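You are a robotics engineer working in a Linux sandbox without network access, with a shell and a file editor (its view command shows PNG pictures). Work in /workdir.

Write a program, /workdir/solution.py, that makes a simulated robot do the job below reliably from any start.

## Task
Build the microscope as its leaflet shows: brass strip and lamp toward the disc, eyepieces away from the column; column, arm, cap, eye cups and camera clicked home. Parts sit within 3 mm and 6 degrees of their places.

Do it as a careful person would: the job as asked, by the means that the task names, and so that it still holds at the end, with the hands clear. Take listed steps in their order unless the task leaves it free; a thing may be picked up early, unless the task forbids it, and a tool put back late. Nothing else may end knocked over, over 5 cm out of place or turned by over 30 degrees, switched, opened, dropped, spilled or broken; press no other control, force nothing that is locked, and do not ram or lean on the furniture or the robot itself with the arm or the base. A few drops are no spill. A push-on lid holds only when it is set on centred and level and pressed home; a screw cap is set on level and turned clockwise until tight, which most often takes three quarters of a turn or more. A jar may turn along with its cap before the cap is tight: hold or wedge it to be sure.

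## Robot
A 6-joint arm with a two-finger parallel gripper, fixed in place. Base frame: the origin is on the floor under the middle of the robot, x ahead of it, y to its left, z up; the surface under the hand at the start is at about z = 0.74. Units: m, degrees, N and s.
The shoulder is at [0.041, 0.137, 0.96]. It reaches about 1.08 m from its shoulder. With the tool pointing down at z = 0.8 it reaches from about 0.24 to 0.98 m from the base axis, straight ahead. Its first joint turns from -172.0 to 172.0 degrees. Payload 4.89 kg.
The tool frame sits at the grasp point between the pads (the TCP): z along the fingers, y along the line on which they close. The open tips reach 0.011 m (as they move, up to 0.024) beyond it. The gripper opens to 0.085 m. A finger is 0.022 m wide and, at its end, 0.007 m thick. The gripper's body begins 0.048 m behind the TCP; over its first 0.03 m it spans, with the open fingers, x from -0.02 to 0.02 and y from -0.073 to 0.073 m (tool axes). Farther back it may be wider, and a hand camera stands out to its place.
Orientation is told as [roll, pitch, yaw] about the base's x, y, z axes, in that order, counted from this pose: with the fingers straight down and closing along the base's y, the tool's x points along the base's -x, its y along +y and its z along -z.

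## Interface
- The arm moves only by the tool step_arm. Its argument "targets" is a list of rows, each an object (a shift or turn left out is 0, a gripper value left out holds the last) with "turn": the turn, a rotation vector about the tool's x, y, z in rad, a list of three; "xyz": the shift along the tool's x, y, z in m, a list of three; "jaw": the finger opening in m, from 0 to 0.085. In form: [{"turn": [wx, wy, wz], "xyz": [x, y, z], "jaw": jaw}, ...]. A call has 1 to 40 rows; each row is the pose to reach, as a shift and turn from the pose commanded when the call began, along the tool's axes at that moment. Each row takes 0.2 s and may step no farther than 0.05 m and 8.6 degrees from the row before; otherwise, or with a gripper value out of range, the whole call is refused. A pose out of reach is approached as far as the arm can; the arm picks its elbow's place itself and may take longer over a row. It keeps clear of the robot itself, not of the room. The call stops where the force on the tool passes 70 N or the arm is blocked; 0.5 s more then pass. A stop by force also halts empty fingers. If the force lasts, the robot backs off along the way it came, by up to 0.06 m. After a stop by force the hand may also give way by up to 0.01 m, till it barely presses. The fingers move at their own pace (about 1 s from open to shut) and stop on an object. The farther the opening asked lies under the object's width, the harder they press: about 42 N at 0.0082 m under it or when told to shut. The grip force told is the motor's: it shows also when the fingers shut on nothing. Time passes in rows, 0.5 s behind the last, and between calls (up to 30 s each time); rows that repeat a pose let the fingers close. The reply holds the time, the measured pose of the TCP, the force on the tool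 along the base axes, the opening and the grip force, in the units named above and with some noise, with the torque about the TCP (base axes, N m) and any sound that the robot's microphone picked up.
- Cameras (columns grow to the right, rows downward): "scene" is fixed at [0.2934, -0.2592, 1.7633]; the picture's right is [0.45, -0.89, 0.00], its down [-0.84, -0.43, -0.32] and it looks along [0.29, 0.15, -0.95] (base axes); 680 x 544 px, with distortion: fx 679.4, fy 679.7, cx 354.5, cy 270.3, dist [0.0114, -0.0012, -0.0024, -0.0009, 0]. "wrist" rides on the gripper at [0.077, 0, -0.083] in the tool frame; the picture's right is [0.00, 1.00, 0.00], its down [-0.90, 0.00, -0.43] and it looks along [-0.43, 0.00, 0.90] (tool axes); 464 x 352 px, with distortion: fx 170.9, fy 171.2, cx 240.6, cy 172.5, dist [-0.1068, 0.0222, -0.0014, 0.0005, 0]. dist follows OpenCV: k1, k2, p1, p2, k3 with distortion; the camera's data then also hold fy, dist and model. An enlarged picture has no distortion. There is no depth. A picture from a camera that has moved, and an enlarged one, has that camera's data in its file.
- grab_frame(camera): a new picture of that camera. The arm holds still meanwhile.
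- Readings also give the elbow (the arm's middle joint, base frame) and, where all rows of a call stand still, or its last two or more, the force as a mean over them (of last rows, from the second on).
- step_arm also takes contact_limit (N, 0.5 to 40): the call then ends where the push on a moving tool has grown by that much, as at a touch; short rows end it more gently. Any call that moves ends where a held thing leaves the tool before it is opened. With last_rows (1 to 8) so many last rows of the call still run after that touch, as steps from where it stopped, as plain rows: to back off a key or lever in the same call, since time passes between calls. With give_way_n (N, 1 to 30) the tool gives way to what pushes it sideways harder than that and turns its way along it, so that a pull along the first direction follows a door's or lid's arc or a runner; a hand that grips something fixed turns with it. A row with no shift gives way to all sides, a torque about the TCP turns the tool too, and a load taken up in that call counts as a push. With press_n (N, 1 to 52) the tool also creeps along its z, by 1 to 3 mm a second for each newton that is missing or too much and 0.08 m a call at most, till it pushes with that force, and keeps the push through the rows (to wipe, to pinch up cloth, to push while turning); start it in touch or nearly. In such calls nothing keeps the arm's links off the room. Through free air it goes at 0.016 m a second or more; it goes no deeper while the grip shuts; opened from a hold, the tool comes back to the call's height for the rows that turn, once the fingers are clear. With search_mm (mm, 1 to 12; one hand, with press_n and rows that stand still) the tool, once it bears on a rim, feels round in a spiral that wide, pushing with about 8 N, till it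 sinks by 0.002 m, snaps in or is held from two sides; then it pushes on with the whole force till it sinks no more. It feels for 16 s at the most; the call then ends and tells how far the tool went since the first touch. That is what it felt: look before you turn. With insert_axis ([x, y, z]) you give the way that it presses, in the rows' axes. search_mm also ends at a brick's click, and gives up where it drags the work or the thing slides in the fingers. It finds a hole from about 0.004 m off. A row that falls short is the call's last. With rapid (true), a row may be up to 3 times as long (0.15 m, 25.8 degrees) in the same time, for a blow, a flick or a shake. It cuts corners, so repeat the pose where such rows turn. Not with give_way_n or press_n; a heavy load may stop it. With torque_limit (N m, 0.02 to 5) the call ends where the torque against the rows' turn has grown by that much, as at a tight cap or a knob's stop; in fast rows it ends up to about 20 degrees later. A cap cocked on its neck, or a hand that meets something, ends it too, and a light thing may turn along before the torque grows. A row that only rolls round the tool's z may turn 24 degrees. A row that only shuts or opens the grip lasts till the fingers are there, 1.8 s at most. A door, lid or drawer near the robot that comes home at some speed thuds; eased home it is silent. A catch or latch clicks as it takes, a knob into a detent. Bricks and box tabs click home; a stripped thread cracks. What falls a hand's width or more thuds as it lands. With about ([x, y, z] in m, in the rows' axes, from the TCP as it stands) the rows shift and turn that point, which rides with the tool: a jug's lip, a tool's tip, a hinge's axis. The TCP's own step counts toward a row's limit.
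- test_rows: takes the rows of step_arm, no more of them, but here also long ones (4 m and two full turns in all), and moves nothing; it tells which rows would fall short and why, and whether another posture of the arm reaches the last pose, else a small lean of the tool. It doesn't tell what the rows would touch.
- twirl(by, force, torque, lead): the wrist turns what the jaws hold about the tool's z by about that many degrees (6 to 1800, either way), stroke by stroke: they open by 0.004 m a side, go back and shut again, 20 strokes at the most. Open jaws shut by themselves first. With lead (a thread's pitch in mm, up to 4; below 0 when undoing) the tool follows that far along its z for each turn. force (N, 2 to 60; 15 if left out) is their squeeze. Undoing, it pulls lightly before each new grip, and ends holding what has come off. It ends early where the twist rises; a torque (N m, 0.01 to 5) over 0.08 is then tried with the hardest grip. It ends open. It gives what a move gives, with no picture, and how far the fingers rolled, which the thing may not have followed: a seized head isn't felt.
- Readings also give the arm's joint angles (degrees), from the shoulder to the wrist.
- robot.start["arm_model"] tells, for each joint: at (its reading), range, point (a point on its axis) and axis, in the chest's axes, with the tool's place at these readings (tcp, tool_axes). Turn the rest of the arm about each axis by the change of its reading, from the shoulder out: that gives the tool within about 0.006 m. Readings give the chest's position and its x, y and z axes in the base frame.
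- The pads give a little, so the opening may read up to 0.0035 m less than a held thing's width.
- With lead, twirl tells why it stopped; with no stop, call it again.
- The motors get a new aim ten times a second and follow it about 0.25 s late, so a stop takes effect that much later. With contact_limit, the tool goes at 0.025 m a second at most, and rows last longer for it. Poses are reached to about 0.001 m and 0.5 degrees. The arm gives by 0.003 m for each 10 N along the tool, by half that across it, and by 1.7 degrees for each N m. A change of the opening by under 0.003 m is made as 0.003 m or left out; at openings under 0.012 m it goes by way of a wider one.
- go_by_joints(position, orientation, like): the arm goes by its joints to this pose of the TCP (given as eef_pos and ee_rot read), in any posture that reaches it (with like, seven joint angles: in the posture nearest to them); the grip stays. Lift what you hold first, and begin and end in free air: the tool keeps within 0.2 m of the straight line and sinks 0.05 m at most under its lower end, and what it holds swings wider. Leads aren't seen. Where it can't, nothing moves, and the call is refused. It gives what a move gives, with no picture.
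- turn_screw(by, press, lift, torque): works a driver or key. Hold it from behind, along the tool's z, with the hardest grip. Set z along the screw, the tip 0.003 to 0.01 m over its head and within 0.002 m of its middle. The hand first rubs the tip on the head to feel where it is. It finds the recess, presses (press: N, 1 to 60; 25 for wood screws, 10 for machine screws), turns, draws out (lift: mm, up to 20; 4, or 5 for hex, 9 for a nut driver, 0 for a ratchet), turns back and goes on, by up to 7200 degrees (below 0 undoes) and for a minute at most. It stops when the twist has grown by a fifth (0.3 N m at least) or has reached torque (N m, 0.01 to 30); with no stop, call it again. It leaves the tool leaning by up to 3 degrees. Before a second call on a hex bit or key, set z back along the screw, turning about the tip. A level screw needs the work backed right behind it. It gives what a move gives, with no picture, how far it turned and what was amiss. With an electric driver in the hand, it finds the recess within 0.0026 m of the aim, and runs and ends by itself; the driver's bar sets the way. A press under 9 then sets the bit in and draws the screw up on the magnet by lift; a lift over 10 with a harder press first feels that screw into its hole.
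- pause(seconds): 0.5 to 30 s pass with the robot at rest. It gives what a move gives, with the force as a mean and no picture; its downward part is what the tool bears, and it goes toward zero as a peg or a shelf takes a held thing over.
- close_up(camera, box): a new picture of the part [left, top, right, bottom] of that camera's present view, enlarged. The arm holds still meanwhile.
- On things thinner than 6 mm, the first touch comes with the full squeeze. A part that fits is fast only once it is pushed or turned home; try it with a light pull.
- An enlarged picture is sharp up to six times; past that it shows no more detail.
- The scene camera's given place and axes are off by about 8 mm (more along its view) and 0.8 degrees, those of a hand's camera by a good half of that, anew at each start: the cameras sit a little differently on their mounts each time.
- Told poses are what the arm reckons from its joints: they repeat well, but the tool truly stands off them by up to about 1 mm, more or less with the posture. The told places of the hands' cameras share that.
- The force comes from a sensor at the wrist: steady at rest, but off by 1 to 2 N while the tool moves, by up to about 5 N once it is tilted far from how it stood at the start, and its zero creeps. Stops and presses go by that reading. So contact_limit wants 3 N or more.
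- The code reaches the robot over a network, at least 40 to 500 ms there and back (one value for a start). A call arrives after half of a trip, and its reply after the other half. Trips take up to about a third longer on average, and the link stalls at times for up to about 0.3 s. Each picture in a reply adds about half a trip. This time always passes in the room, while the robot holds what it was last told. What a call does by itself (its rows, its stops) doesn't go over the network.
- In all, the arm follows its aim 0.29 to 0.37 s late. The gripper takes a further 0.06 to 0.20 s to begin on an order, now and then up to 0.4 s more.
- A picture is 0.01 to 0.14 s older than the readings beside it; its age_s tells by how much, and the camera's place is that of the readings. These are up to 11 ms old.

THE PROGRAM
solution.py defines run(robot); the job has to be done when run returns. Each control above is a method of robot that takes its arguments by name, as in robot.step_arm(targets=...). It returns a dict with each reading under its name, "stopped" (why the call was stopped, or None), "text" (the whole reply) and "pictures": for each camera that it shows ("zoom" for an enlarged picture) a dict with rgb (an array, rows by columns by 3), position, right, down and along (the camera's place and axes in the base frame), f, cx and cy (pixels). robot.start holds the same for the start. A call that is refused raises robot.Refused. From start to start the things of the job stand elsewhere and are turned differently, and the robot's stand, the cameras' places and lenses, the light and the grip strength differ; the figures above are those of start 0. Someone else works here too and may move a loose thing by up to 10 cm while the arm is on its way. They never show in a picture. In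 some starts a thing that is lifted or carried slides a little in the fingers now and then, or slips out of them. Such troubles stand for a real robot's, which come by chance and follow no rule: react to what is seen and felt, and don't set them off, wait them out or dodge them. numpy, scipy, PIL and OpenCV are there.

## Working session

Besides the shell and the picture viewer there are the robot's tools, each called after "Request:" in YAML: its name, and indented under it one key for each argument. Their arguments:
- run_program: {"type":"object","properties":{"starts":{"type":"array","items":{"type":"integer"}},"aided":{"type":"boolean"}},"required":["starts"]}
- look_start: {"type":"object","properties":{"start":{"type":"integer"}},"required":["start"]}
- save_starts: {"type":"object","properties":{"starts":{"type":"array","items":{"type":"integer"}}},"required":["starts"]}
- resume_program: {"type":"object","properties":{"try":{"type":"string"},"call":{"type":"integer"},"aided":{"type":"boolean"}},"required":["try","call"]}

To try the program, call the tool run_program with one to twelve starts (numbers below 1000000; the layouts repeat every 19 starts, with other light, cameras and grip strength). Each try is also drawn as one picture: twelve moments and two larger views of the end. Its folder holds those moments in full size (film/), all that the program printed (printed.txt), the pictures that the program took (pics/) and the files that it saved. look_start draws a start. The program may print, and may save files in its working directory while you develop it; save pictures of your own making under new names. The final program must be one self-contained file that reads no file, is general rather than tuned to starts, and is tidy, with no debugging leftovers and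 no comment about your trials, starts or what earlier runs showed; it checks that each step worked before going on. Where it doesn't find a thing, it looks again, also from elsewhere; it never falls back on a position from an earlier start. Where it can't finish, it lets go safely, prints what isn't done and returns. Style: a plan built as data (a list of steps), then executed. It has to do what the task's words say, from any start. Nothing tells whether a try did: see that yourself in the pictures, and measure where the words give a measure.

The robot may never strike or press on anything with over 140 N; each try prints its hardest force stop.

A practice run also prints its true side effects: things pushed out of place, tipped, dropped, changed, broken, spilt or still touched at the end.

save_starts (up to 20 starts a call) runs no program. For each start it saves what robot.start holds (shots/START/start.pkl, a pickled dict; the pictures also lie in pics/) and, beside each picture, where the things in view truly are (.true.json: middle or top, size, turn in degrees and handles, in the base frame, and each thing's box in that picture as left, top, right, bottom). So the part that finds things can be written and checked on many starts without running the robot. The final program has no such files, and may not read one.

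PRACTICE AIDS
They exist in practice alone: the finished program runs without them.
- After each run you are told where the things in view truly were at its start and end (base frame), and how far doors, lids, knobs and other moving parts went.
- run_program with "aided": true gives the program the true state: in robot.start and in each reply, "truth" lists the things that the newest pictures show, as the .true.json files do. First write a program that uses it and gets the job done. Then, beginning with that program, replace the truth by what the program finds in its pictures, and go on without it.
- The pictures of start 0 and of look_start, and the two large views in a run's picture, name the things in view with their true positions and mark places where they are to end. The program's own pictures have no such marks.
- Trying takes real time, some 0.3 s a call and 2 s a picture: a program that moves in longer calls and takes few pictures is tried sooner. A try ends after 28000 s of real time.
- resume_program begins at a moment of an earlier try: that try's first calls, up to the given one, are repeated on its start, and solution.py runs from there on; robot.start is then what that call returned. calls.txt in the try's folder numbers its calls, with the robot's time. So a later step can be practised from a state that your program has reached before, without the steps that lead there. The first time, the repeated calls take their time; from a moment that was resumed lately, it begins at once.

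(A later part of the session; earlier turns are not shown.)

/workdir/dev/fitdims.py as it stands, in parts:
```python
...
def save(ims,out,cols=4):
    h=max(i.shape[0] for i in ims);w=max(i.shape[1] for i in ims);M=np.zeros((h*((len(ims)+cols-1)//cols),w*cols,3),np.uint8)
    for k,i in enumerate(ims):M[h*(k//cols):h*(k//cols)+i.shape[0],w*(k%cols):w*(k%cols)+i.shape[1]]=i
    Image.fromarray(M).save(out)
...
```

```bash
cd /workdir && cat src/20_parts.py src/30_robot.py
```

```text
# ---------------------------------------------------------------------------
# The kit (mm; each part's z is its axis, with the origin at its underside)
# ---------------------------------------------------------------------------

def at(x=0.0, y=0.0, z=0.0):
    return shift(x * MM, y * MM, z * MM)


def tube(outer, inner, low, high, tone, place=None):
    return lathe((inner, low, tone), (outer, low, tone), (outer, high, tone), (inner, high, tone),
                 (inner, low, tone), place=place)


@dataclass(frozen=True)
class Site:
    """Where the pads may take a part: the point between them, the width there, the angle of the
    closing line from the part's x, how far the tips reach past the point, and a cost."""
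    point: tuple
    width: float
    across: float = 0.0
    bite: float = 9.0
    cost: float = 0.0


@dataclass(eq=False)
class Kind:
    """A kind of thing. `sides` is its symmetry about z (0: round); `rests` are the turns in which
    it can lie besides standing; `reversible` things are the same upside down."""
    name: str
    shape: Shape
    sides: int = 1
    sites: tuple = ()
    rests: tuple = ()
    reversible: bool = False

    def twins(self, steps=24):
        """The poses of the part that look like itself."""
        count = self.sides or steps
        spins = [turn(Z, 360 * k / count) for k in range(count)]
        if not self.reversible:
            return spins
        over = shift(z=2 * self.shape.middle[2]) @ turn(X, 180)
        return spins + [spin @ over for spin in spins]


def all_round(sides, *sites):
    """The sites, repeated for each closing line of a square or round part."""
    angles = (0, 90) if sides else range(0, 180, 15)
    return tuple(Site(tuple(apply(turn(Z, a), s.point)), s.width, a, s.bite, s.cost) for s in sites for a in angles)


ON_SIDE, UPSIDE_DOWN = turn(X, 90), turn(X, 180)
EYE_TUBES = [at(x, -25.1, 73) @ turn(X, 30) for x in (-31, 31)]

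FOOT = Kind("foot", Shape(
    block(85, 110, 19.8, 0, 16.3, WHITE, bevel=2.4),
    block(22.9, 22.9, 4.9, 14, 49.6, WHITE, hole=(10.25, 16), place=at(0, 75.1)),
    tube(33, 30.6, 16, 18.4, METAL, place=at(0, -20)),
    block(12.8, 12.8, 2.5, 15, 29.9, DARK, hole=(7.35, 16), place=at(64, -20))))
DISC = Kind("stage disc", Shape(lathe((0, 0, DARK), (28.8, 0, DARK), (28.8, 10.5, DARK), (0, 10.5, DARK))),
            0, all_round(0, Site((0, 0, 7.5), 58, bite=3.0)), reversible=True)
LAMP = Kind("lamp", Shape(
    block(6.85, 6.85, 0.3, 0, 52, DARK),
    lathe((0, -13.7, METAL), (8.8, -13.7, METAL), (8.8, 7.8, METAL), (12, 14.1, METAL), (12, 18.2, METAL),
          (0, 18.2, METAL), place=at(0, 0, 55.9) @ turn(Y, -120))),
    1, (Site((6, 0, 58), 18, 90, 7.0),
        *(Site((0, 0, z), 14, across, bite, 0.2) for z in (24, 30, 36) for across in (0, 90) for bite in (4.0, 8.0))),
    (turn(X, 95), turn(X, -95), turn(Y, 75), turn(Y, -78)))
COLUMN = Kind("column", Shape(
    block(9.9, 9.9, 0.5, 0, 190, METAL), block(5, 0.1, 0, 39, 177.6, BRASS, place=at(0, -9.9))),
    1, all_round(4, Site((0, 0, 172), 20, bite=12.0), Site((0, 0, 130), 20, bite=7.0, cost=0.5)),
    tuple(ON_SIDE @ turn(Z, a) for a in (0, 90, 180, 270)))
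SLEEVE = Kind("sleeve", Shape(block(16.95, 16.95, 2.8, 0, 45, DARK, hole=(10.45, 0))),
              4, all_round(4, *(Site((0, y, z), 34, cost=abs(y) / 40) for y in (0, -7, 7) for z in (33, 12))),
              (ON_SIDE,), True)
ARM = Kind("focus arm", Shape(
    block(21.95, 21.95, 4.6, 0, 42, WHITE, hole=(10.3, 0)),
    block(16.95, 23, 2.8, 2, 32.2, WHITE, place=at(0, -43.9)),
    tube(32.3, 24.35, 0, 24.2, WHITE, place=at(0, -95)),
    *(lathe((5.7, 17, DARK), (5.7, 24.9, DARK), (14.7, 24.9, DARK), (14.7, 38.3, DARK), (0, 38.3, DARK),
            place=at(0, -41, 18.2) @ turn(Y, a)) for a in (90, -90))),
    1, (*(Site((0, y, z), 44, cost=abs(y) / 40) for y in (0, -8, 8) for z in (30, 12)),
        Site((0, -41, 18), 77, cost=2.0)),
    (turn(X, 172), turn(Y, 80), turn(Y, -80)))
CAP = Kind("column cap", Shape(block(13.9, 13.9, 2.7, 0, 7.6, DARK), block(13.9, 13.9, 2.7, 7.6, 15.9, DARK, 1.8)),
           4, all_round(4, Site((0, 0, 9), 28, bite=5.5)), (UPSIDE_DOWN, ON_SIDE))
ZOOM = Kind("zoom body", Shape(lathe(
    (0, 0, DARK), (21.3, 0, DARK), (21.3, 11, DARK), (24, 11, WHITE), (24, 41.8, WHITE), (27.7, 41.8, DARK),
    (27.7, 53.7, WHITE), (27.7, 69.9, WHITE), (17.5, 69.9, WHITE), (16.35, 68.6, WHITE), (16.35, 53.7, GLASS),
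    (0, 53.7, GLASS))),
    0, all_round(0, Site((0, 0, 58), 55.4, bite=10.0), Site((0, 0, 62), 55.4, bite=6.0, cost=0.3)),
    (turn(X, 85), UPSIDE_DOWN))
HEAD = Kind("binocular head", Shape(
    lathe((0, 0, METAL), (16, 0, METAL), (16, 14, METAL)),
    block(47.8, 27.9, 11.8, 14, 47.4, WHITE, bevel=3),
    tube(14.6, 12.5, 47, 63, DARK, place=at(0, 12.1)),
    *(tube(14.55, 12.55, -38, 0, DARK, place=mouth) for mouth in EYE_TUBES)),
    1, (Site((0, 0, 38), 56, 90, 8.0), Site((0, 0, 41), 56, 90, 6.0, 0.3), Site((0, 12, 57), 29, 0, 6.0, 2.0),
        Site((0, 12, 57), 29, 90, 6.0, 2.0), Site((0, 0, 7), 32, 0, 6.0, 3.0)),
    (turn(X, -90), turn(X, 80), turn(Y, 90), turn(Y, -90), turn(X, 22), turn(X, -40), turn(X, -150)))
EYEPIECE = Kind("eyepiece", Shape(lathe(
    (0, 0, METAL), (11.55, 0, METAL), (11.55, 20, DARK), (15.25, 20, DARK), (15.25, 29, WHITE), (15.25, 31, DARK),
    (15.25, 33.1, DARK), (13.05, 35.2, DARK), (13.05, 41.9, DARK), (9, 41.9, GLASS), (0, 41.9, GLASS))),
    0, all_round(0, Site((0, 0, 28), 30.5, bite=5.0), Site((0, 0, 31), 30.5, bite=3.0, cost=0.5)),
    (turn(X, 80), UPSIDE_DOWN))
CUP = Kind("eye cup", Shape(tube(16.55, 13.4, 0, 14, DARK)),
           0, all_round(0, Site((0, 0, 8), 33, bite=5.0)), (ON_SIDE,), True)
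ADAPTER = Kind("camera adapter", Shape(lathe(
    (0, 0, METAL), (10.9, 0, METAL), (10.9, 13.9, METAL), (14.6, 13.9, METAL), (14.6, 35.9, METAL),
    (12.05, 35.9, METAL), (12.05, 39.8, METAL), (11.1, 40.9, METAL), (8, 40.9, GLASS), (0, 40.9, GLASS))),
    0, all_round(0, Site((0, 0, 28), 29.2)), (ON_SIDE, UPSIDE_DOWN))
CAMERA = Kind("camera", Shape(
    tube(16.1, 12.4, 0, 6, DARK), block(19.85, 19.85, 5.4, 6, 39.9, BLUE, bevel=1.0),
    lathe((12, 39.9, DARK), (12, 40.1, DARK), (0, 40.1, DARK))),
    4, all_round(4, Site((0, 0, 28), 40)), (ON_SIDE, UPSIDE_DOWN))

BOARD = Kind("work board", Shape(
    block(380, 150, 12, 0, 8, GREEN),
    block(21.9, 21.9, 3.1, 8, 33.4, DARK, hole=(10.5, 8), place=at(-270, 95)),
    block(17.9, 17.9, 3, 8, 19.4, DARK, hole=(7.5, 8), place=at(-340, 85))))


# ---------------------------------------------------------------------------
# The robot: hand, kinematics and motion
# ---------------------------------------------------------------------------

OPEN = 0.085
TOOL_DOWN = np.diag([-1.0, 1.0, -1.0, 1.0])
ROW_LIMIT = 40


def knuckle_of(jaw):
    """The joint of a finger with its link, as tool (y, z) in mm."""
    y = jaw / MM / 2 + 8
    return np.array([y, -79 + np.sqrt(60 ** 2 - (y - 13.2) ** 2)])


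def tip_of(jaw):
    """How far the finger tips reach beyond the TCP."""
    return (knuckle_of(jaw)[1] + 43) * MM


def link(a, b, radius, half_x):
    """A bar with round ends between two points of the tool's y-z plane."""
    along = np.r_[0, unit(np.subtract(b, a))]
    place = pose(np.r_[0, np.add(a, b) / 2] * MM, np.c_[along, np.cross(X, along), X])
    return block(np.linalg.norm(np.subtract(b, a)) / 2 + radius, radius, radius, -half_x, half_x, DARK, place=place)


@functools.lru_cache(None)
def fingers_shape(jaw_mm):
    half, tip, knuckle = jaw_mm / 2, tip_of(jaw_mm * MM) / MM, knuckle_of(jaw_mm * MM)
    lean = np.arctan2(knuckle[0] - 13.2, knuckle[1] + 79)
    crank = (30.6, -85.5) + 31.7 * np.array([np.cos(0.555 - lean), np.sin(0.555 - lean)])
    heel = knuckle + (18, -7)
    finger = [block(11, 3.5, 0, tip - 37.5, tip, DARK, place=at(0, half + 3.5)),
              block(7.5, 3.8, 0, tip - 43, tip - 6, DARK, place=at(0, half + 10.8)),
              link((13.2, -79), knuckle, 6.5, 17.5), link(knuckle, heel, 7, 13.5), link(heel, crank, 7, 13.5)]
    mirrored = [Loft(loft.rings, turn(Z, 180) @ loft.place) for loft in finger]
    palm = Loft([(0, 0, 0, -104, DARK), (19.5, 42, 3, -104, DARK), (19.5, 42, 3, -82, DARK),
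                 (15, 17, 3, -48, DARK), (0, 0, 0, -48, DARK)])
    return Shape(*finger, *mirrored, palm)


HAND_BODY = Shape(
    lathe((0, -200, DARK), (39, -200, DARK), (39, -102, DARK), (0, -102, DARK)),
    block(11, 19, 0, -126, -84, DARK, place=at(-46)),
    block(14, 14, 0, -28, 1, DARK, place=at(77, 0, -83) @ turn(Y, -25.5)),
    block(22, 7, 0, -7, 7, DARK, place=at(54, 0, -116) @ turn(Y, -20)))
HAND_BODY_POINTS = HAND_BODY.surface(500)


@functools.lru_cache(None)
def hand_points(jaw_mm):
    """Points all over the hand, in the tool frame, with every corner of the pads among them."""
    shape, tip = fingers_shape(jaw_mm), tip_of(jaw_mm * MM)
    pads = [(x * MM, side * (jaw_mm / 2 + y) * MM, tip - z * MM) for side in (1, -1) for y in (0, 7)
            for x in (-11, -4, 4, 11) for z in (0, 6, 12, 19, 28, 37)]
    return np.r_[pads, shape.surface(700), HAND_BODY_POINTS]


class Kinematics:
    """Closed-form joints of the arm, in the posture (elbow up, wrist unflipped) in which it starts."""

    def __init__(self, start):
        model = start["arm_model"]
        points, axes = np.array(model["point"]), np.array(model["axis"])
        side = axes[1]
        self.base = points[0] + start["chest position"]
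        self.offset = (points[6] - points[0]) @ side
        flat = points - np.outer(points @ side, side)
        self.upper, self.fore = np.linalg.norm(flat[3] - flat[1]), np.linalg.norm(flat[4] - flat[3])
        centre = points[5] + axes[5] * ((points[6] - points[5]) @ axes[5])
        self.wrist, self.tool = np.linalg.norm(centre - points[5]), np.linalg.norm(model["tcp"] - centre)
        self.ranges = np.array(model["range"])[[0, 1, 3, 4, 5, 6]]

    def _wrist_frame(self, position, pointing):
        centre = position - self.tool * pointing - self.base
        turned = np.arctan2(centre[1], centre[0]) - np.arcsin(min(1.0, self.offset / np.hypot(*centre[:2])))
        out, side = np.array([np.cos(turned), np.sin(turned), 0]), np.array([-np.sin(turned), np.cos(turned), 0])
        pitch = np.arctan2(-pointing @ out, -pointing[2])
        return centre, turned, out, side, pitch, np.cos(pitch) * out - np.sin(pitch) * Z

    def roll(self, tool):
        link_axis = self._wrist_frame(tool[:3, 3], tool[:3, 2])[-1]
        return np.degrees(np.arctan2(tool[:3, 0] @ np.cross(link_axis, tool[:3, 2]), -tool[:3, 0] @ link_axis))

    def with_roll(self, position, pointing, roll):
        x = -self._wrist_frame(position, pointing)[-1]
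        return pose(position, np.c_[x, np.cross(pointing, x), pointing]) @ turn(Z, roll)

    def solve(self, tool):
        """(degrees left to the nearest limit, balls (x, y, z, radius) that cover wrist and forearm)."""
        centre, turned, out, side, pitch, link_axis = self._wrist_frame(tool[:3, 3], tool[:3, 2])
        joint = centre - self.wrist * link_axis
        ahead, up = joint @ out, joint[2]
        cosine = (ahead ** 2 + up ** 2 - self.upper ** 2 - self.fore ** 2) / (2 * self.upper * self.fore)
        elbow = np.arccos(np.clip(cosine, -1, 1))
        shoulder = np.arctan2(ahead, up) - np.arctan2(self.fore * np.sin(elbow), self.upper + self.fore * np.cos(elbow))
        sideways = np.degrees(np.arcsin(np.clip(-tool[:3, 2] @ side, -1, 1)))
        joints = np.r_[np.degrees([turned, shoulder, elbow, shoulder + elbow - pitch]), 90 + sideways, self.roll(tool)]
        room = min((joints - self.ranges[:, 0]).min(), (self.ranges[:, 1] - joints).min(),
                   joints[2] - 14, 72 - abs(sideways), 215 - joints[3])
        bend = self.upper * (np.sin(shoulder) * out + np.cos(shoulder) * Z)
        end = joint - self.offset * side
        balls = [(centre, 0.06), (centre + 0.03 * link_axis, 0.05), (joint, 0.06), (joint - 0.05 * link_axis, 0.05),
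                 (end, 0.06), ((end + joint) / 2, 0.05), *((end + (bend - end) * k / 5, 0.055) for k in range(1, 5))]
        return room, np.array([np.r_[self.base + point, radius] for point, radius in balls])

    def between(self, a, b, step=0.02, degrees=6.0):
        """Poses from a to b, straight in place and even in the last joint; a itself is left out."""
        first, last = self.roll(a), self.roll(b)
        lean = vector_of(swing(a[:3, 2], b[:3, 2]))

        def pose_at(s):
            return self.with_roll(a[:3, 3] + s * (b[:3, 3] - a[:3, 3]), rotation_of(s * lean) @ a[:3, 2],
                                  first + s * (last - first))
        probes = [pose_at(s) for s in np.linspace(0, 1, 7)]
        fastest = 6 * max(np.degrees(np.linalg.norm(vector_of(inverse(p) @ q))) for p, q in zip(probes, probes[1:]))
        count = int(np.ceil(max(np.linalg.norm(b[:3, 3] - a[:3, 3]) / step, fastest / degrees, 1)))
        return [pose_at(k / count) for k in range(1, count + 1)]


def straight(a, b, step=0.02, degrees=6.0):
    """Poses from a to b by the shortest shift and turn; a itself is left out."""
    change = twist(inverse(a) @ b)
    count = int(np.ceil(max(np.linalg.norm(change[:3]) / step, np.degrees(np.linalg.norm(change[3:])) / degrees, 1)))
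    return [nudged(a, change * k / count) for k in range(1, count + 1)]


class Arm:
    """Moves the tool through poses of the base frame and keeps the newest readings."""

    def __init__(self, robot):
        self.robot = robot
        self.kinematics = Kinematics(robot.start)
        self.reading = robot.start
        self.aim = self.tool
        self.clicks = 0

    @property
    def tool(self):
        turned = Rotation.from_euler("xyz", self.reading["ee_rot"], degrees=True).as_matrix()
        return pose(self.reading["eef_pos"], turned) @ TOOL_DOWN

    @property
    def jaw(self):
        return float(np.clip(self.reading["width"], 0, OPEN))

    @property
    def force(self):
        return np.array(self.reading["force"])

    def _note(self, reading):
        self.reading = reading
        self.clicks += "click" in reading["text"]

    def follow(self, poses, jaw=None, **options):
        """Runs the poses as rows; tells whether they all ran."""
        for first in range(0, len(poses), ROW_LIMIT):
            part = poses[first:first + ROW_LIMIT]
            changes = [twist(inverse(self.aim) @ p) for p in part]
            rows = [{"xyz": c[:3].tolist(), "turn": c[3:].tolist(), **({} if jaw is None else {"jaw": float(jaw)})}
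                    for c in changes]
            self._note(self.robot.step_arm(targets=rows, **options))
            if self.reading["stopped"] or "press_n" in options:
                self.aim = self.tool
                return not self.reading["stopped"]
            self.aim = part[-1]
        return True

    def slide(self, target, step=0.02, jaw=None, **options):
        return self.follow(straight(self.aim, target, step) + [target], jaw, **options)

    def set_jaw(self, jaw):
        self.follow([self.aim] * 3, jaw)

    def rest(self, seconds=0.5):
        self._note(self.robot.pause(seconds=seconds))
```

```bash
cd /workdir && cat src/40_views.py tmp/main.py dev/fitdims.py dev/rec.py
```

```text
# ---------------------------------------------------------------------------
# Pictures from the hand camera
# ---------------------------------------------------------------------------

def camera_of(picture):
    u, _, vt = np.linalg.svd(np.c_[picture["right"], picture["down"], picture["along"]])
    return pose(picture["position"], u @ vt)


def distorted_pixels(picture, camera, points):
    """Where points fall in a camera's plain picture."""
    local = apply(inverse(camera), points)
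    flat = np.clip(local[:, :2] / np.maximum(local[:, 2:], 1e-3), -1.7, 1.7)
    square = np.minimum((flat ** 2).sum(1, keepdims=True), 3.0)
    k1, k2 = picture.get("dist", (0, 0))[:2]
    return flat * (1 + k1 * square + k2 * square ** 2) * picture["f"] + (picture["cx"], picture["cy"])


class HandCamera:
    """Takes enlarged pictures and holds the camera's place on the tool, which calibration corrects."""

    def __init__(self, arm):
        self.arm = arm
        self.plain = arm.robot.start["pictures"]["wrist"]
        self.size = np.array(self.plain["rgb"].shape[1::-1])
        self.told_mount = inverse(arm.tool) @ camera_of(self.plain)
        self.mount = self.told_mount.copy()

    def look(self, points, least_zoom=1.0, margin=4):
        """A view that holds the points, pieced together from several pictures where `least_zoom` needs it."""
        pixels = distorted_pixels(self.plain, self.arm.tool @ self.mount, points)
        low, high = pixels.min(0) - margin, pixels.max(0) + margin
        grow = np.maximum(self.size / 6 - (high - low), 0) / 2
        low = np.clip(low - grow, 0, self.size * 5 / 6)
        high = np.clip(high + grow, low + self.size / 6, self.size)
        counts = np.ceil((high - low) * least_zoom / self.size).astype(int)
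        cell = (high - low) / counts
        tiles = []
        for index in itertools.product(*map(range, counts)):
            overlap = 5 * (counts > 1)
            box = np.r_[np.maximum(low + cell * index - overlap, 0), np.minimum(low + cell * index + cell + overlap, self.size)]
            tiles.append(self.arm.robot.close_up(camera="wrist", box=[int(v) for v in box])["pictures"]["zoom"])
        tool = pose(self.arm.tool[:3, 3], camera_of(tiles[0])[:3, :3] @ self.told_mount[:3, :3].T)
        return View(tiles, tool, self.arm.jaw, self)


class View:
    """An undistorted picture with the tool pose and finger opening at which it was taken."""

    def __init__(self, tiles, tool, jaw, camera):
        self.tool, self.jaw, self.source = tool, jaw, camera
        self.f = float(np.median([tile["f"] for tile in tiles]))
        scales = [self.f / tile["f"] for tile in tiles]
        starts = [-scale * np.array([tile["cx"], tile["cy"]]) for scale, tile in zip(scales, tiles)]
        ends = [start + scale * np.array(tile["rgb"].shape[1::-1]) for start, scale, tile in zip(starts, scales, tiles)]
        self.centre = -np.min(starts, 0)
        self.size = np.round(np.max(ends, 0) + self.centre).astype(int)
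        total, cover = (np.zeros((*self.size[::-1], n), np.float32) for n in (3, 1))
        for tile, scale, start in zip(tiles, scales, starts):
            warp = np.c_[scale * np.eye(2), start + self.centre]
            weight = cv2.warpAffine(np.ones(tile["rgb"].shape[:2], np.float32), warp, self.size)[..., None] > 0.99
            total += weight * cv2.warpAffine(tile["rgb"].astype(np.float32), warp, self.size)
            cover += weight
        self.rgb = total / np.maximum(cover, 1)
        self.known = cv2.erode((cover[..., 0] > 0).astype(np.uint8), np.ones((7, 7)), borderValue=0)
        self.smooth = cv2.GaussianBlur(16 * np.sqrt(self.rgb + 6), (0, 0), 0.8)

    @property
    def camera(self):
        return self.tool @ self.source.mount

    @property
    def eye(self):
        return self.camera[:3, 3]

    def pixels(self, points):
        local = apply(inverse(self.camera), points)
        return self.centre + self.f * local[..., :2] / np.maximum(local[..., 2:], 1e-3)

    def read(self, image, pixels):
        """The image's values at the nearest pixels; its rim's values outside it."""
        column, row = (np.clip(pixels[..., k] + 0.5, 0, self.size[k] - 1).astype(np.int32) for k in (0, 1))
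        return image[row, column]

    def hidden(self, points, others):
        """Which points are out of the picture, or behind the fingers or one of the (shape, pose) pairs."""
        out = self.read(self.known, self.pixels(points)) == 0
        for shape, place in [(fingers_shape(round(self.jaw / MM)), self.tool), *others]:
            back = inverse(place)
            out |= shape.hides(apply(back, self.eye), apply(back, points))
        return out
def run(robot):
    arm=Arm(robot);cam=HandCamera(arm);K=arm.kinematics
    tr={t['name']:t for t in robot.start['truth']}
    c=np.array(tr['square column']['centre']);b=np.r_[c[0]-.095,c[1]-.27,.748];f=np.array(tr['microscope foot']['centre'])
    out=[]
    def go(T):
        arm.follow(K.between(arm.aim,T,0.048,8)+[T])
    def keep(tag,v): out.append((tag,v.rgb.astype(np.uint8),v.known,v.f,v.centre,v.tool,v.jaw,arm.reading['joint angles']))
    go(moved(arm.aim,(0,0,1.1-arm.aim[2,3])))
    ys=(-.3,-.1,.1,.3)
    if arm.aim[1,3]>b[1]: ys=ys[::-1]
    for dy in ys:
        go(pose((b[0]+.07,b[1]+dy,1.08))@TOOL_DOWN)
        pts=np.array([b+(x,dy+y,0) for x in(-.22,.27) for y in(-.27,0,.27)])
        keep('survey',cam.look(pts,2.4))
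    for yaw,pitch,d in((90,-20,.27),(0,0,.24),(-90,-20,.27)):
        R=turn(Z,yaw)@turn(Y,pitch)@TOOL_DOWN
        ax=unit(cam.mount[:3,2]+(.12,0,.05));T=pose(f-R[:3,:3]@(cam.mount[:3,3]+ax*d))@R
        go(moved(T,(0,0,1.05-T[2,3])));go(T)
        keep('foot',cam.look(np.array([f+(x,y,-.01) for x in(-.11,.11) for y in(-.085,.085)]),1))
        go(moved(T,(0,0,1.05-T[2,3])))
    import pickle;pickle.dump((cam.told_mount,out),open('views.pkl','wb'))
"""parametric model fitting (development only)"""
import pickle,sys
exec(open('/workdir/src/10_geometry.py').read())
from PIL import Image
class V:
    def __init__(s,p,tool=None):
        s.rgb=p['rgb'];s.img=cv2.GaussianBlur(np.sqrt(p['rgb'].astype(np.float32)+4)*16,(0,0),0.7)
        R=np.c_[p['right'],p['down'],p['along']];u,_,vt=np.linalg.svd(R)
        s.told=pose(p['position'],u@vt);s.f=p['f'];s.c=np.array([p['cx'],p['cy']]);s.tool=tool
    def cam(s,C): return nudged(s.told,C[:6])
    def proj(s,C,P):
        Q=apply(inverse(s.cam(C)),P);return s.c+s.f*(1+C[6])*Q[:,:2]/Q[:,2:]
def peaks(v,uv,n,R):
    t=np.arange(-R-1,R+1.01,0.5);tan=n[:,::-1]*[1,-1]
    pr=0
    for s in(-2,-1,0,1,2):
        g=(uv+s*tan)[:,None]+t[None,:,None]*n[:,None]
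        pr=pr+cv2.remap(v.img,g.astype(np.float32),None,cv2.INTER_LINEAR,borderMode=cv2.BORDER_REPLICATE)/5
    g=np.linalg.norm(pr[:,2:]-pr[:,:-2],axis=2)/1.73;t=t[1:-1]
    a,b,c=g[:,:-2],g[:,1:-1],g[:,2:]
    pk=(b>=a)&(b>c);off=0.25*(a-c)/np.minimum(a-2*b+c,-1e-6)
    w=pk*b**2/(b**2+4.0**2)
    return t[1:-1]+np.clip(off,-.25,.25),w
def fit(build,par,free,T,views,C,fitC=False,dof=(0,1,5),sched=(12,8,5,3,2,1.5,1.2,1.2),N=900,extra=None):
    par=dict(par);C=C.copy()
    for sig in sched:
        S=build(par);Sd=[]
        for k in free:
            q=dict(par);q[k]+=0.02;Sd.append(build(q))
        Js=[];Ds=[];Ws=[]
        for v in views:
            eye=apply(inverse(T),v.cam(C)[:3,3]);e,P,D=S.outline(eye,N)
            Pw=apply(T,P);uv=v.proj(C,Pw)
            ok=(uv>4).all(1)&(uv<np.array(v.rgb.shape[1::-1])-4).all(1)&(Pw[:,2]>0.7395)
            e,P,D,Pw,uv=e[ok],P[ok],D[ok],Pw[ok],uv[ok]
            tan=unit(v.proj(C,apply(T,P+D*1e-4))-uv);n=tan[:,::-1]*[1,-1]
            cols=[]
            a,b=S.points[S.edges[e,0]],S.points[S.edges[e,1]];fr=(np.linalg.norm(P-a,axis=1)/np.linalg.norm(b-a,axis=1))[:,None]
            for S2 in Sd:
                P2=S2.points[S.edges[e,0]]*(1-fr)+S2.points[S.edges[e,1]]*fr
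                cols.append(((v.proj(C,apply(T,P2))-uv)*n).sum(1)/0.02)
            for k in dof:
                d=np.zeros(6);d[k]=1e-5;cols.append(((v.proj(C,apply(nudged(T,d),P))-uv)*n).sum(1)/1e-2)
            if fitC:
                for k in range(fitC):
                    d=np.zeros(7);d[k]=1e-5;cols.append(((v.proj(C+d,Pw)-uv)*n).sum(1)/1e-2)
            t,w=peaks(v,uv,n,int(2.5*sig+2));Js.append(np.array(cols).T);Ds.append(t);Ws.append(w)
        J,t,w=np.concatenate(Js),np.concatenate(Ds),np.concatenate(Ws);x=np.zeros(J.shape[1])
        lam=np.r_[np.full(len(free),sig*2.0),np.full(J.shape[1]-len(free),0.05)]
        for it in range(6):
            k=w*np.exp(-0.5*((t-(J@x)[:,None])/sig)**2);s=k.sum(1);tg=(k*t).sum(1)/(s+1e-9);W=s/(s+0.15)
            H=J.T@(J*W[:,None])+np.diag(lam);x=np.linalg.solve(H,J.T@(W*tg))
        for i,k in enumerate(free):par[k]+=x[i]
        d=np.zeros(6);d[list(dof)]=x[len(free):len(free)+len(dof)]*1e-3;T=nudged(T,d)
        if fitC:C[:fitC]+=x[-fitC:]*1e-3
    sd=np.sqrt(np.diag(np.linalg.inv(H)))
    print('rms',np.sqrt((W*(tg-J@x)**2).sum()/W.sum()).round(2),'supp',W.mean().round(2),' '.join(f'{k}={par[k]:.2f}'+('?' if sd[i]>0.15 else '') for i,k in enumerate(free)),'| pos',(T[:3,3]*1000).round(1),round(heading(T),2),'tilt',angle_between(T[:3,2],Z).round(2))
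    return par,T,C
def draw(S,T,views,C,out,cols=4,sc=1):
    ims=[]
    for v in views:
        im=cv2.resize((255*(v.rgb/255.)**0.7).astype(np.uint8),None,fx=sc,fy=sc,interpolation=cv2.INTER_CUBIC)
        e,P,D=S.outline(apply(inverse(T),v.cam(C)[:3,3]),700)
        for u in (v.proj(C,apply(T,P))+.5)*sc-.5:
            x,y=np.round(u).astype(int)
            if 0<=y<im.shape[0] and 0<=x<im.shape[1]: im[y,x]=(255,0,0)
        ims.append(im)
    return ims
def save(ims,out,cols=4):
    h=max(i.shape[0] for i in ims);w=max(i.shape[1] for i in ims);M=np.zeros((h*((len(ims)+cols-1)//cols),w*cols,3),np.uint8)
    for k,i in enumerate(ims):M[h*(k//cols):h*(k//cols)+i.shape[0],w*(k%cols):w*(k%cols)+i.shape[1]]=i
    Image.fromarray(M).save(out)
log=pickle.load(open('/workdir/runs/004_start11/log.pkl','rb'))
def views_of(tag): return [V(p,T) for t,T,p,tr in log if t==tag]
def at(x=0,y=0,z=0): return shift(x*MM,y*MM,z*MM)


import pickle as _pickle, time as _time
class Recorder:
    """development only: logs every call and reply"""
    def __init__(s, robot):
        s._r=robot; s.start=robot.start; s.Refused=robot.Refused; s.f=open('log.pkl','wb'); _pickle.dump(('start',None,robot.start),s.f)
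    def __getattr__(s,name):
        def call(**kw):
            r=getattr(s._r,name)(**kw); _pickle.dump((name,kw,r),s.f); s.f.flush(); return r
        return call
```

View /workdir/start0/pics/000_scene.png

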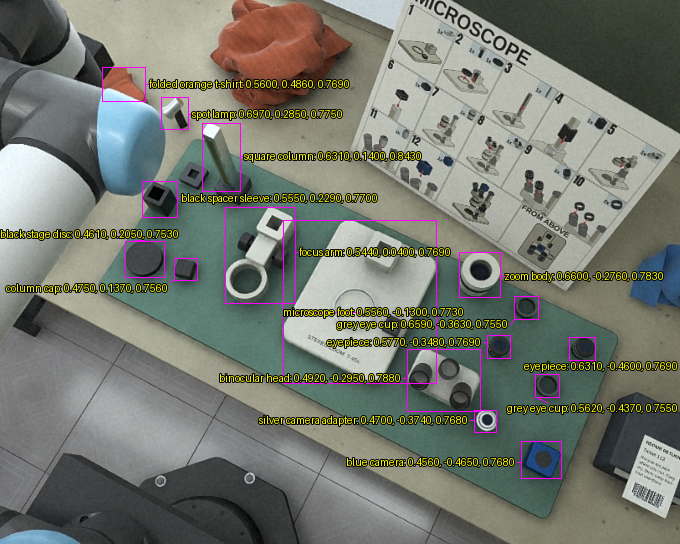

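```bash
cd /workdir && cat > tmp/v1.py <<'E'
import pickle,sys,numpy as np,cv2
from PIL import Image
s=sys.argv[1]
m,vs=pickle.load(open(f'runs/007_start{s}/views.pkl','rb'))
ims=[]
for v in vs:
    print(v[0],v[1].shape,round(v[3]),v[4].round(),v[5][:3,3].round(3))
    ims.append(v[1])
h=max(i.shape[0] for i in ims[:4]);w=max(i.shape[1] for i in ims[:4])
M=np.zeros((2*h,2*w,3),np.uint8)
for k,i in enumerate(ims[:4]):M[h*(k//2):h*(k//2)+i.shape[0],w*(k%2):w*(k%2)+i.shape[1]]=i
Image.fromarray(M).save('tmp/a.png')
E
python3 tmp/v1.py 14; cat shots/14/pics/*scene*.true.json | head -c 2500
```

```text
survey (640, 915, 3) 452 [459. 531.] [0.606 0.269 1.08 ]
survey (640, 916, 3) 452 [459. 530.] [0.606 0.07  1.08 ]
survey (640, 915, 3) 450 [460. 529.] [ 0.606 -0.131  1.08 ]
survey (639, 914, 3) 450 [463. 529.] [ 0.606 -0.331  1.08 ]
foot (354, 464, 3) 430 [235. 269.] [ 0.556 -0.096  0.934]
foot (354, 464, 3) 376 [235. 263.] [ 0.558 -0.031  0.919]
foot (354, 464, 3) 428 [231. 269.] [0.555 0.036 0.934]
{"time_s": 0.0, "things": [{"name": "microscope foot", "centre": [0.556, -0.03, 0.773], "size": [0.17, 0.22, 0.05], "yaw": -90.0, "tilt": 0, "foot_top_z": [0.748, 0.798], "box": [296, 257, 429, 361]}, {"name": "black stage disc", "centre": [0.461, 0.305, 0.753], "size": [0.058, 0.058, 0.011], "yaw": -90.0, "tilt": 0, "foot_top_z": [0.748, 0.759], "box": [246, 200, 272, 222]}, {"name": "spot lamp", "centre": [0.725, 0.202, 0.75], "size": [0.038, 0.024, 0.07], "yaw": -106.0, "tilt": 88, "foot_top_z": [0.734, 0.766], "box": [368, 196, 399, 212]}, {"name": "black spacer sleeve", "centre": [0.563, 0.377, 0.762], "size": [0.034, 0.034, 0.045], "yaw": 121.0, "tilt": 0, "foot_top_z": [0.74, 0.785], "box": [278, 161, 299, 188]}, {"name": "zoom body", "centre": [0.718, -0.174, 0.779], "size":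 [0.055, 0.055, 0.07], "yaw": 116.0, "tilt": 47, "foot_top_z": [0.727, 0.83], "box": [454, 302, 501, 346]}, {"name": "binocular head", "centre": [0.514, -0.165, 0.788], "size": [0.096, 0.065, 0.08], "yaw": 175.0, "tilt": 0, "foot_top_z": [0.748, 0.828], "box": [346, 333, 406, 391]}, {"name": "eyepiece", "centre": [0.644, -0.297, 0.769], "size": [0.03, 0.03, 0.042], "yaw": -70.0, "tilt": 0, "foot_top_z": [0.748, 0.79], "box": [470, 388, 490, 411]}, {"name": "eyepiece", "centre": [0.631, -0.36, 0.769], "size": [0.03, 0.03, 0.042], "yaw": -90.0, "tilt": 0, "foot_top_z": [0.748, 0.79], "box": [485, 424, 506, 448]}, {"name": "silver camera adapter", "centre": [0.49, -0.295, 0.768], "size": [0.029, 0.029, 0.041], "yaw": -180.0, "tilt": 0, "foot_top_z": [0.748, 0.789], "box": [389, 426, 408, 450]}, {"name": "square column", "centre": [0.631, 0.24, 0.843], "size": [0.02, 0.02, 0.19], "yaw": -90.0, "tilt": 0, "foot_top_z": [0.748, 0.938], "box": [330, 136, 344, 203]}, {"name": "focus arm", "centre": [0.491, 0.143, 0.769], "size": [0.078, 0.149, 0.042], "yaw": -95.0, "tilt": 0, "foot_top_z": [0.748, 0.79], "box": [262, 228, 334, 275]}, {"name": "column cap", "centre": [0.456, 0.23, 0.756], "size": [0.028, 0.028, 0.016], "yaw": -90.0, "tilt": 0, "foot_top_z": [0.748, 0.764], "box": [259, 225, 276, 241]}, {"name": "grey eye cup", "centre": [0.582, -0.281, 0.755], "size": [0.033, 0.031, 0.014], "yaw": -53.0, "tilt": 0, "foot_top_z": [0.748, 0.762], "box": [431, 400, 451, 422]}, {"name": "grey eye cup", "centre": [0.524, -0.36, 0.755], "size": [0.033, 0.031, 0.014], "yaw": -18.0, "tilt": 0, "foot_top_z": [0.748, 0.762], "box": [425, 457, 447, 482]}, {"name": "blue camera", "centre": [0.453, -
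```

View /workdir/tmp/a.png

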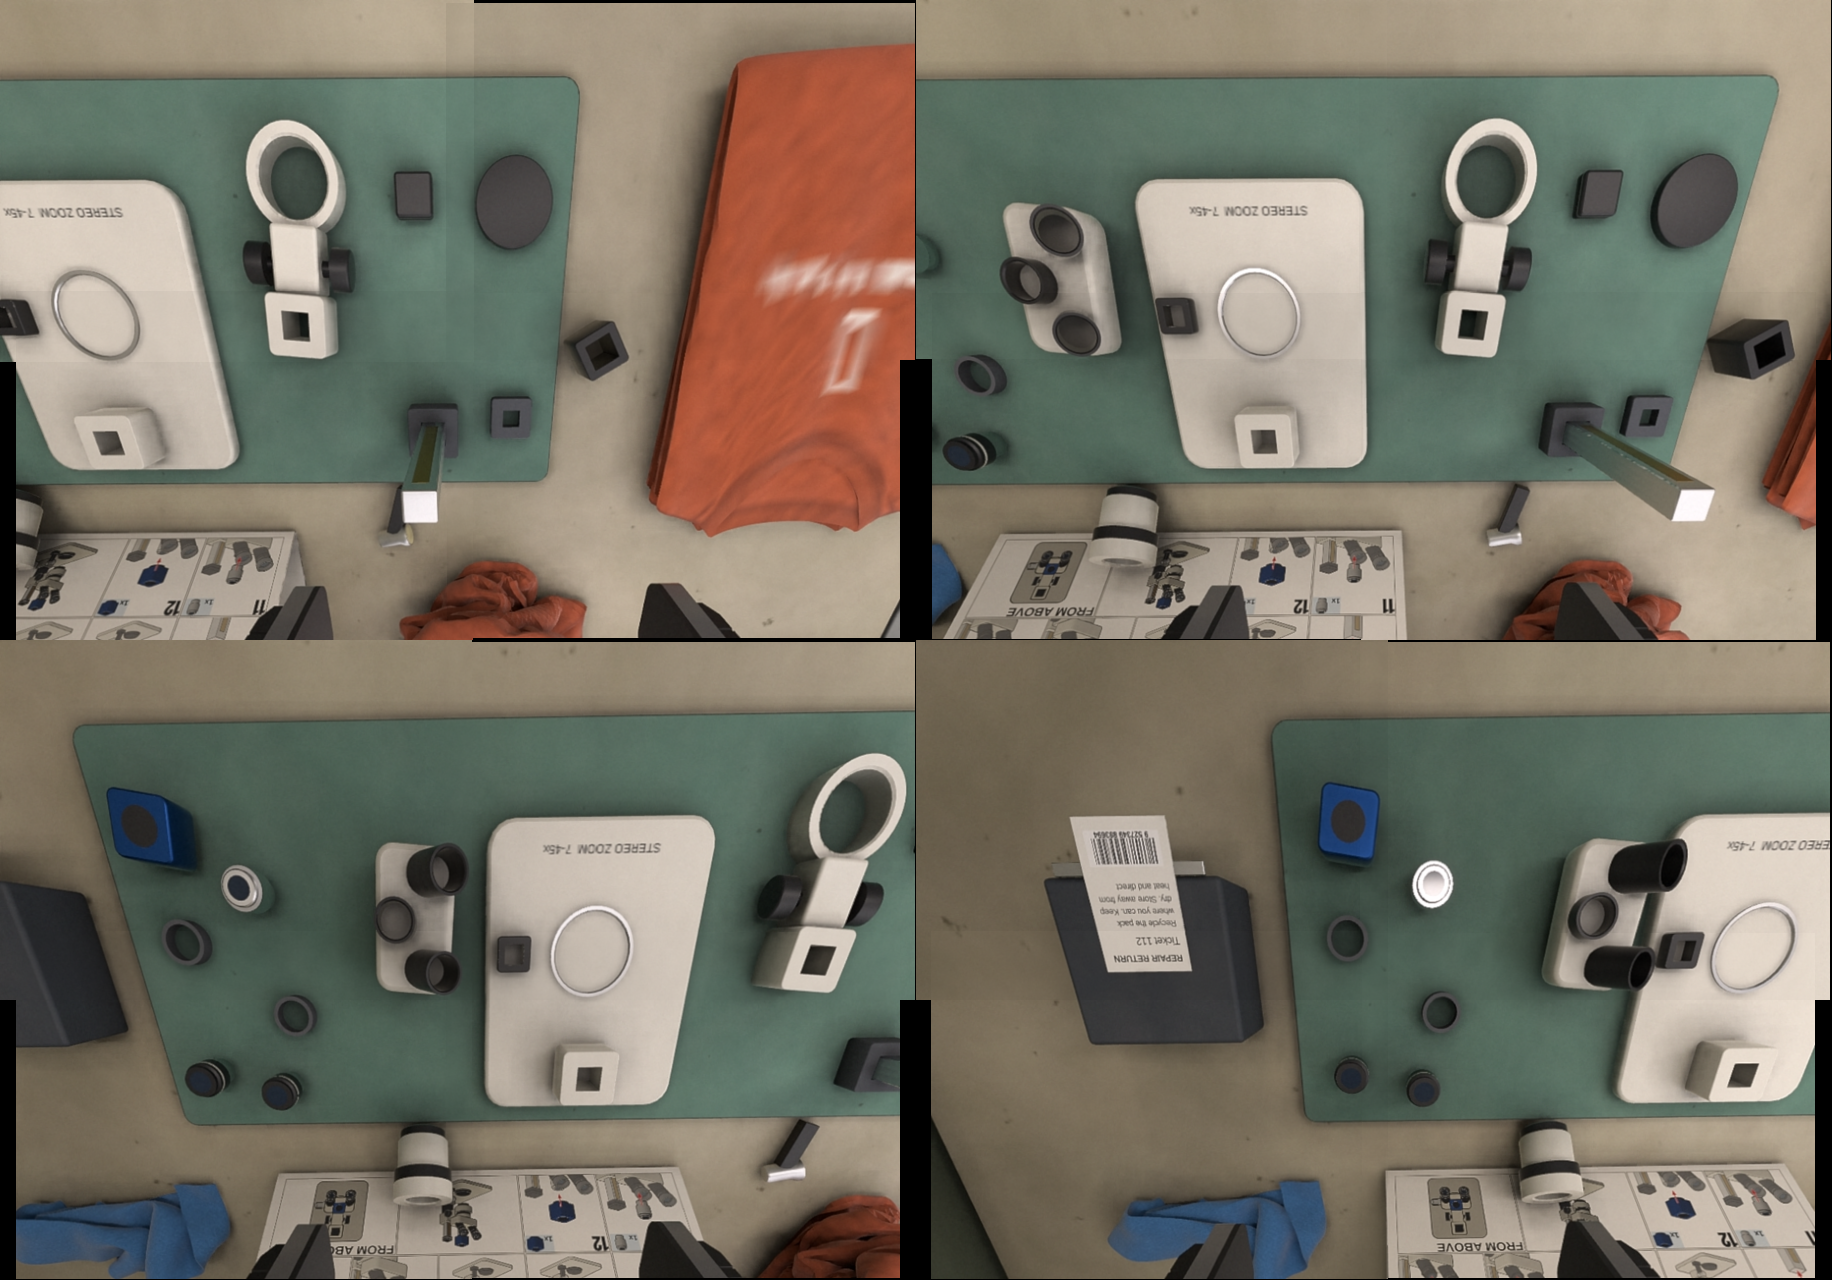

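```bash
cd /workdir && cat > tmp/v2.py <<'E'
import pickle,sys,numpy as np,cv2,json
from PIL import Image
ims=[]
for s in (0,1,2,6,9,12,18):
    m,vs=pickle.load(open(f'runs/007_start{s}/views.pkl','rb'))
    for k in (1,2): ims.append(cv2.resize(vs[k][1],(458,320),interpolation=cv2.INTER_AREA))
M=np.zeros((4*320,4*458,3),np.uint8)
for k,i in enumerate(ims):M[320*(k//4):320*(k//4)+320,458*(k%4):458*(k%4)+458]=i
Image.fromarray(M).save('tmp/a.png')
import glob
for s in (0,1,12):
    t=json.load(open(glob.glob(f'shots/{s}/pics/*scene*.true.json')[0]))['things']
    for x in t[14:]: print(s,x['name'],x['centre'],x['size'],x['yaw'],x['tilt'],x['foot_top_z'])
E
python3 tmp/v2.py
```

```text
0 blue camera [0.456, -0.465, 0.768] [0.04, 0.04, 0.04] -90.0 0 [0.748, 0.788]
0 folded orange t-shirt [0.56, 0.486, 0.769] [0.286, 0.372, 0.02] -89.0 0 [0.76, 0.779]
1 blue camera [0.571, -0.471, 0.768] [0.04, 0.04, 0.04] 151.0 0 [0.748, 0.788]
1 green work board [0.636, -0.13, 0.757] [0.76, 0.3, 0.034] -90.0 0 [0.74, 0.774]
12 blue camera [0.644, -0.336, 0.768] [0.04, 0.04, 0.04] -122.0 0 [0.748, 0.788]
12 green work board [0.636, 0.02, 0.757] [0.76, 0.3, 0.034] -90.0 0 [0.74, 0.774]
```

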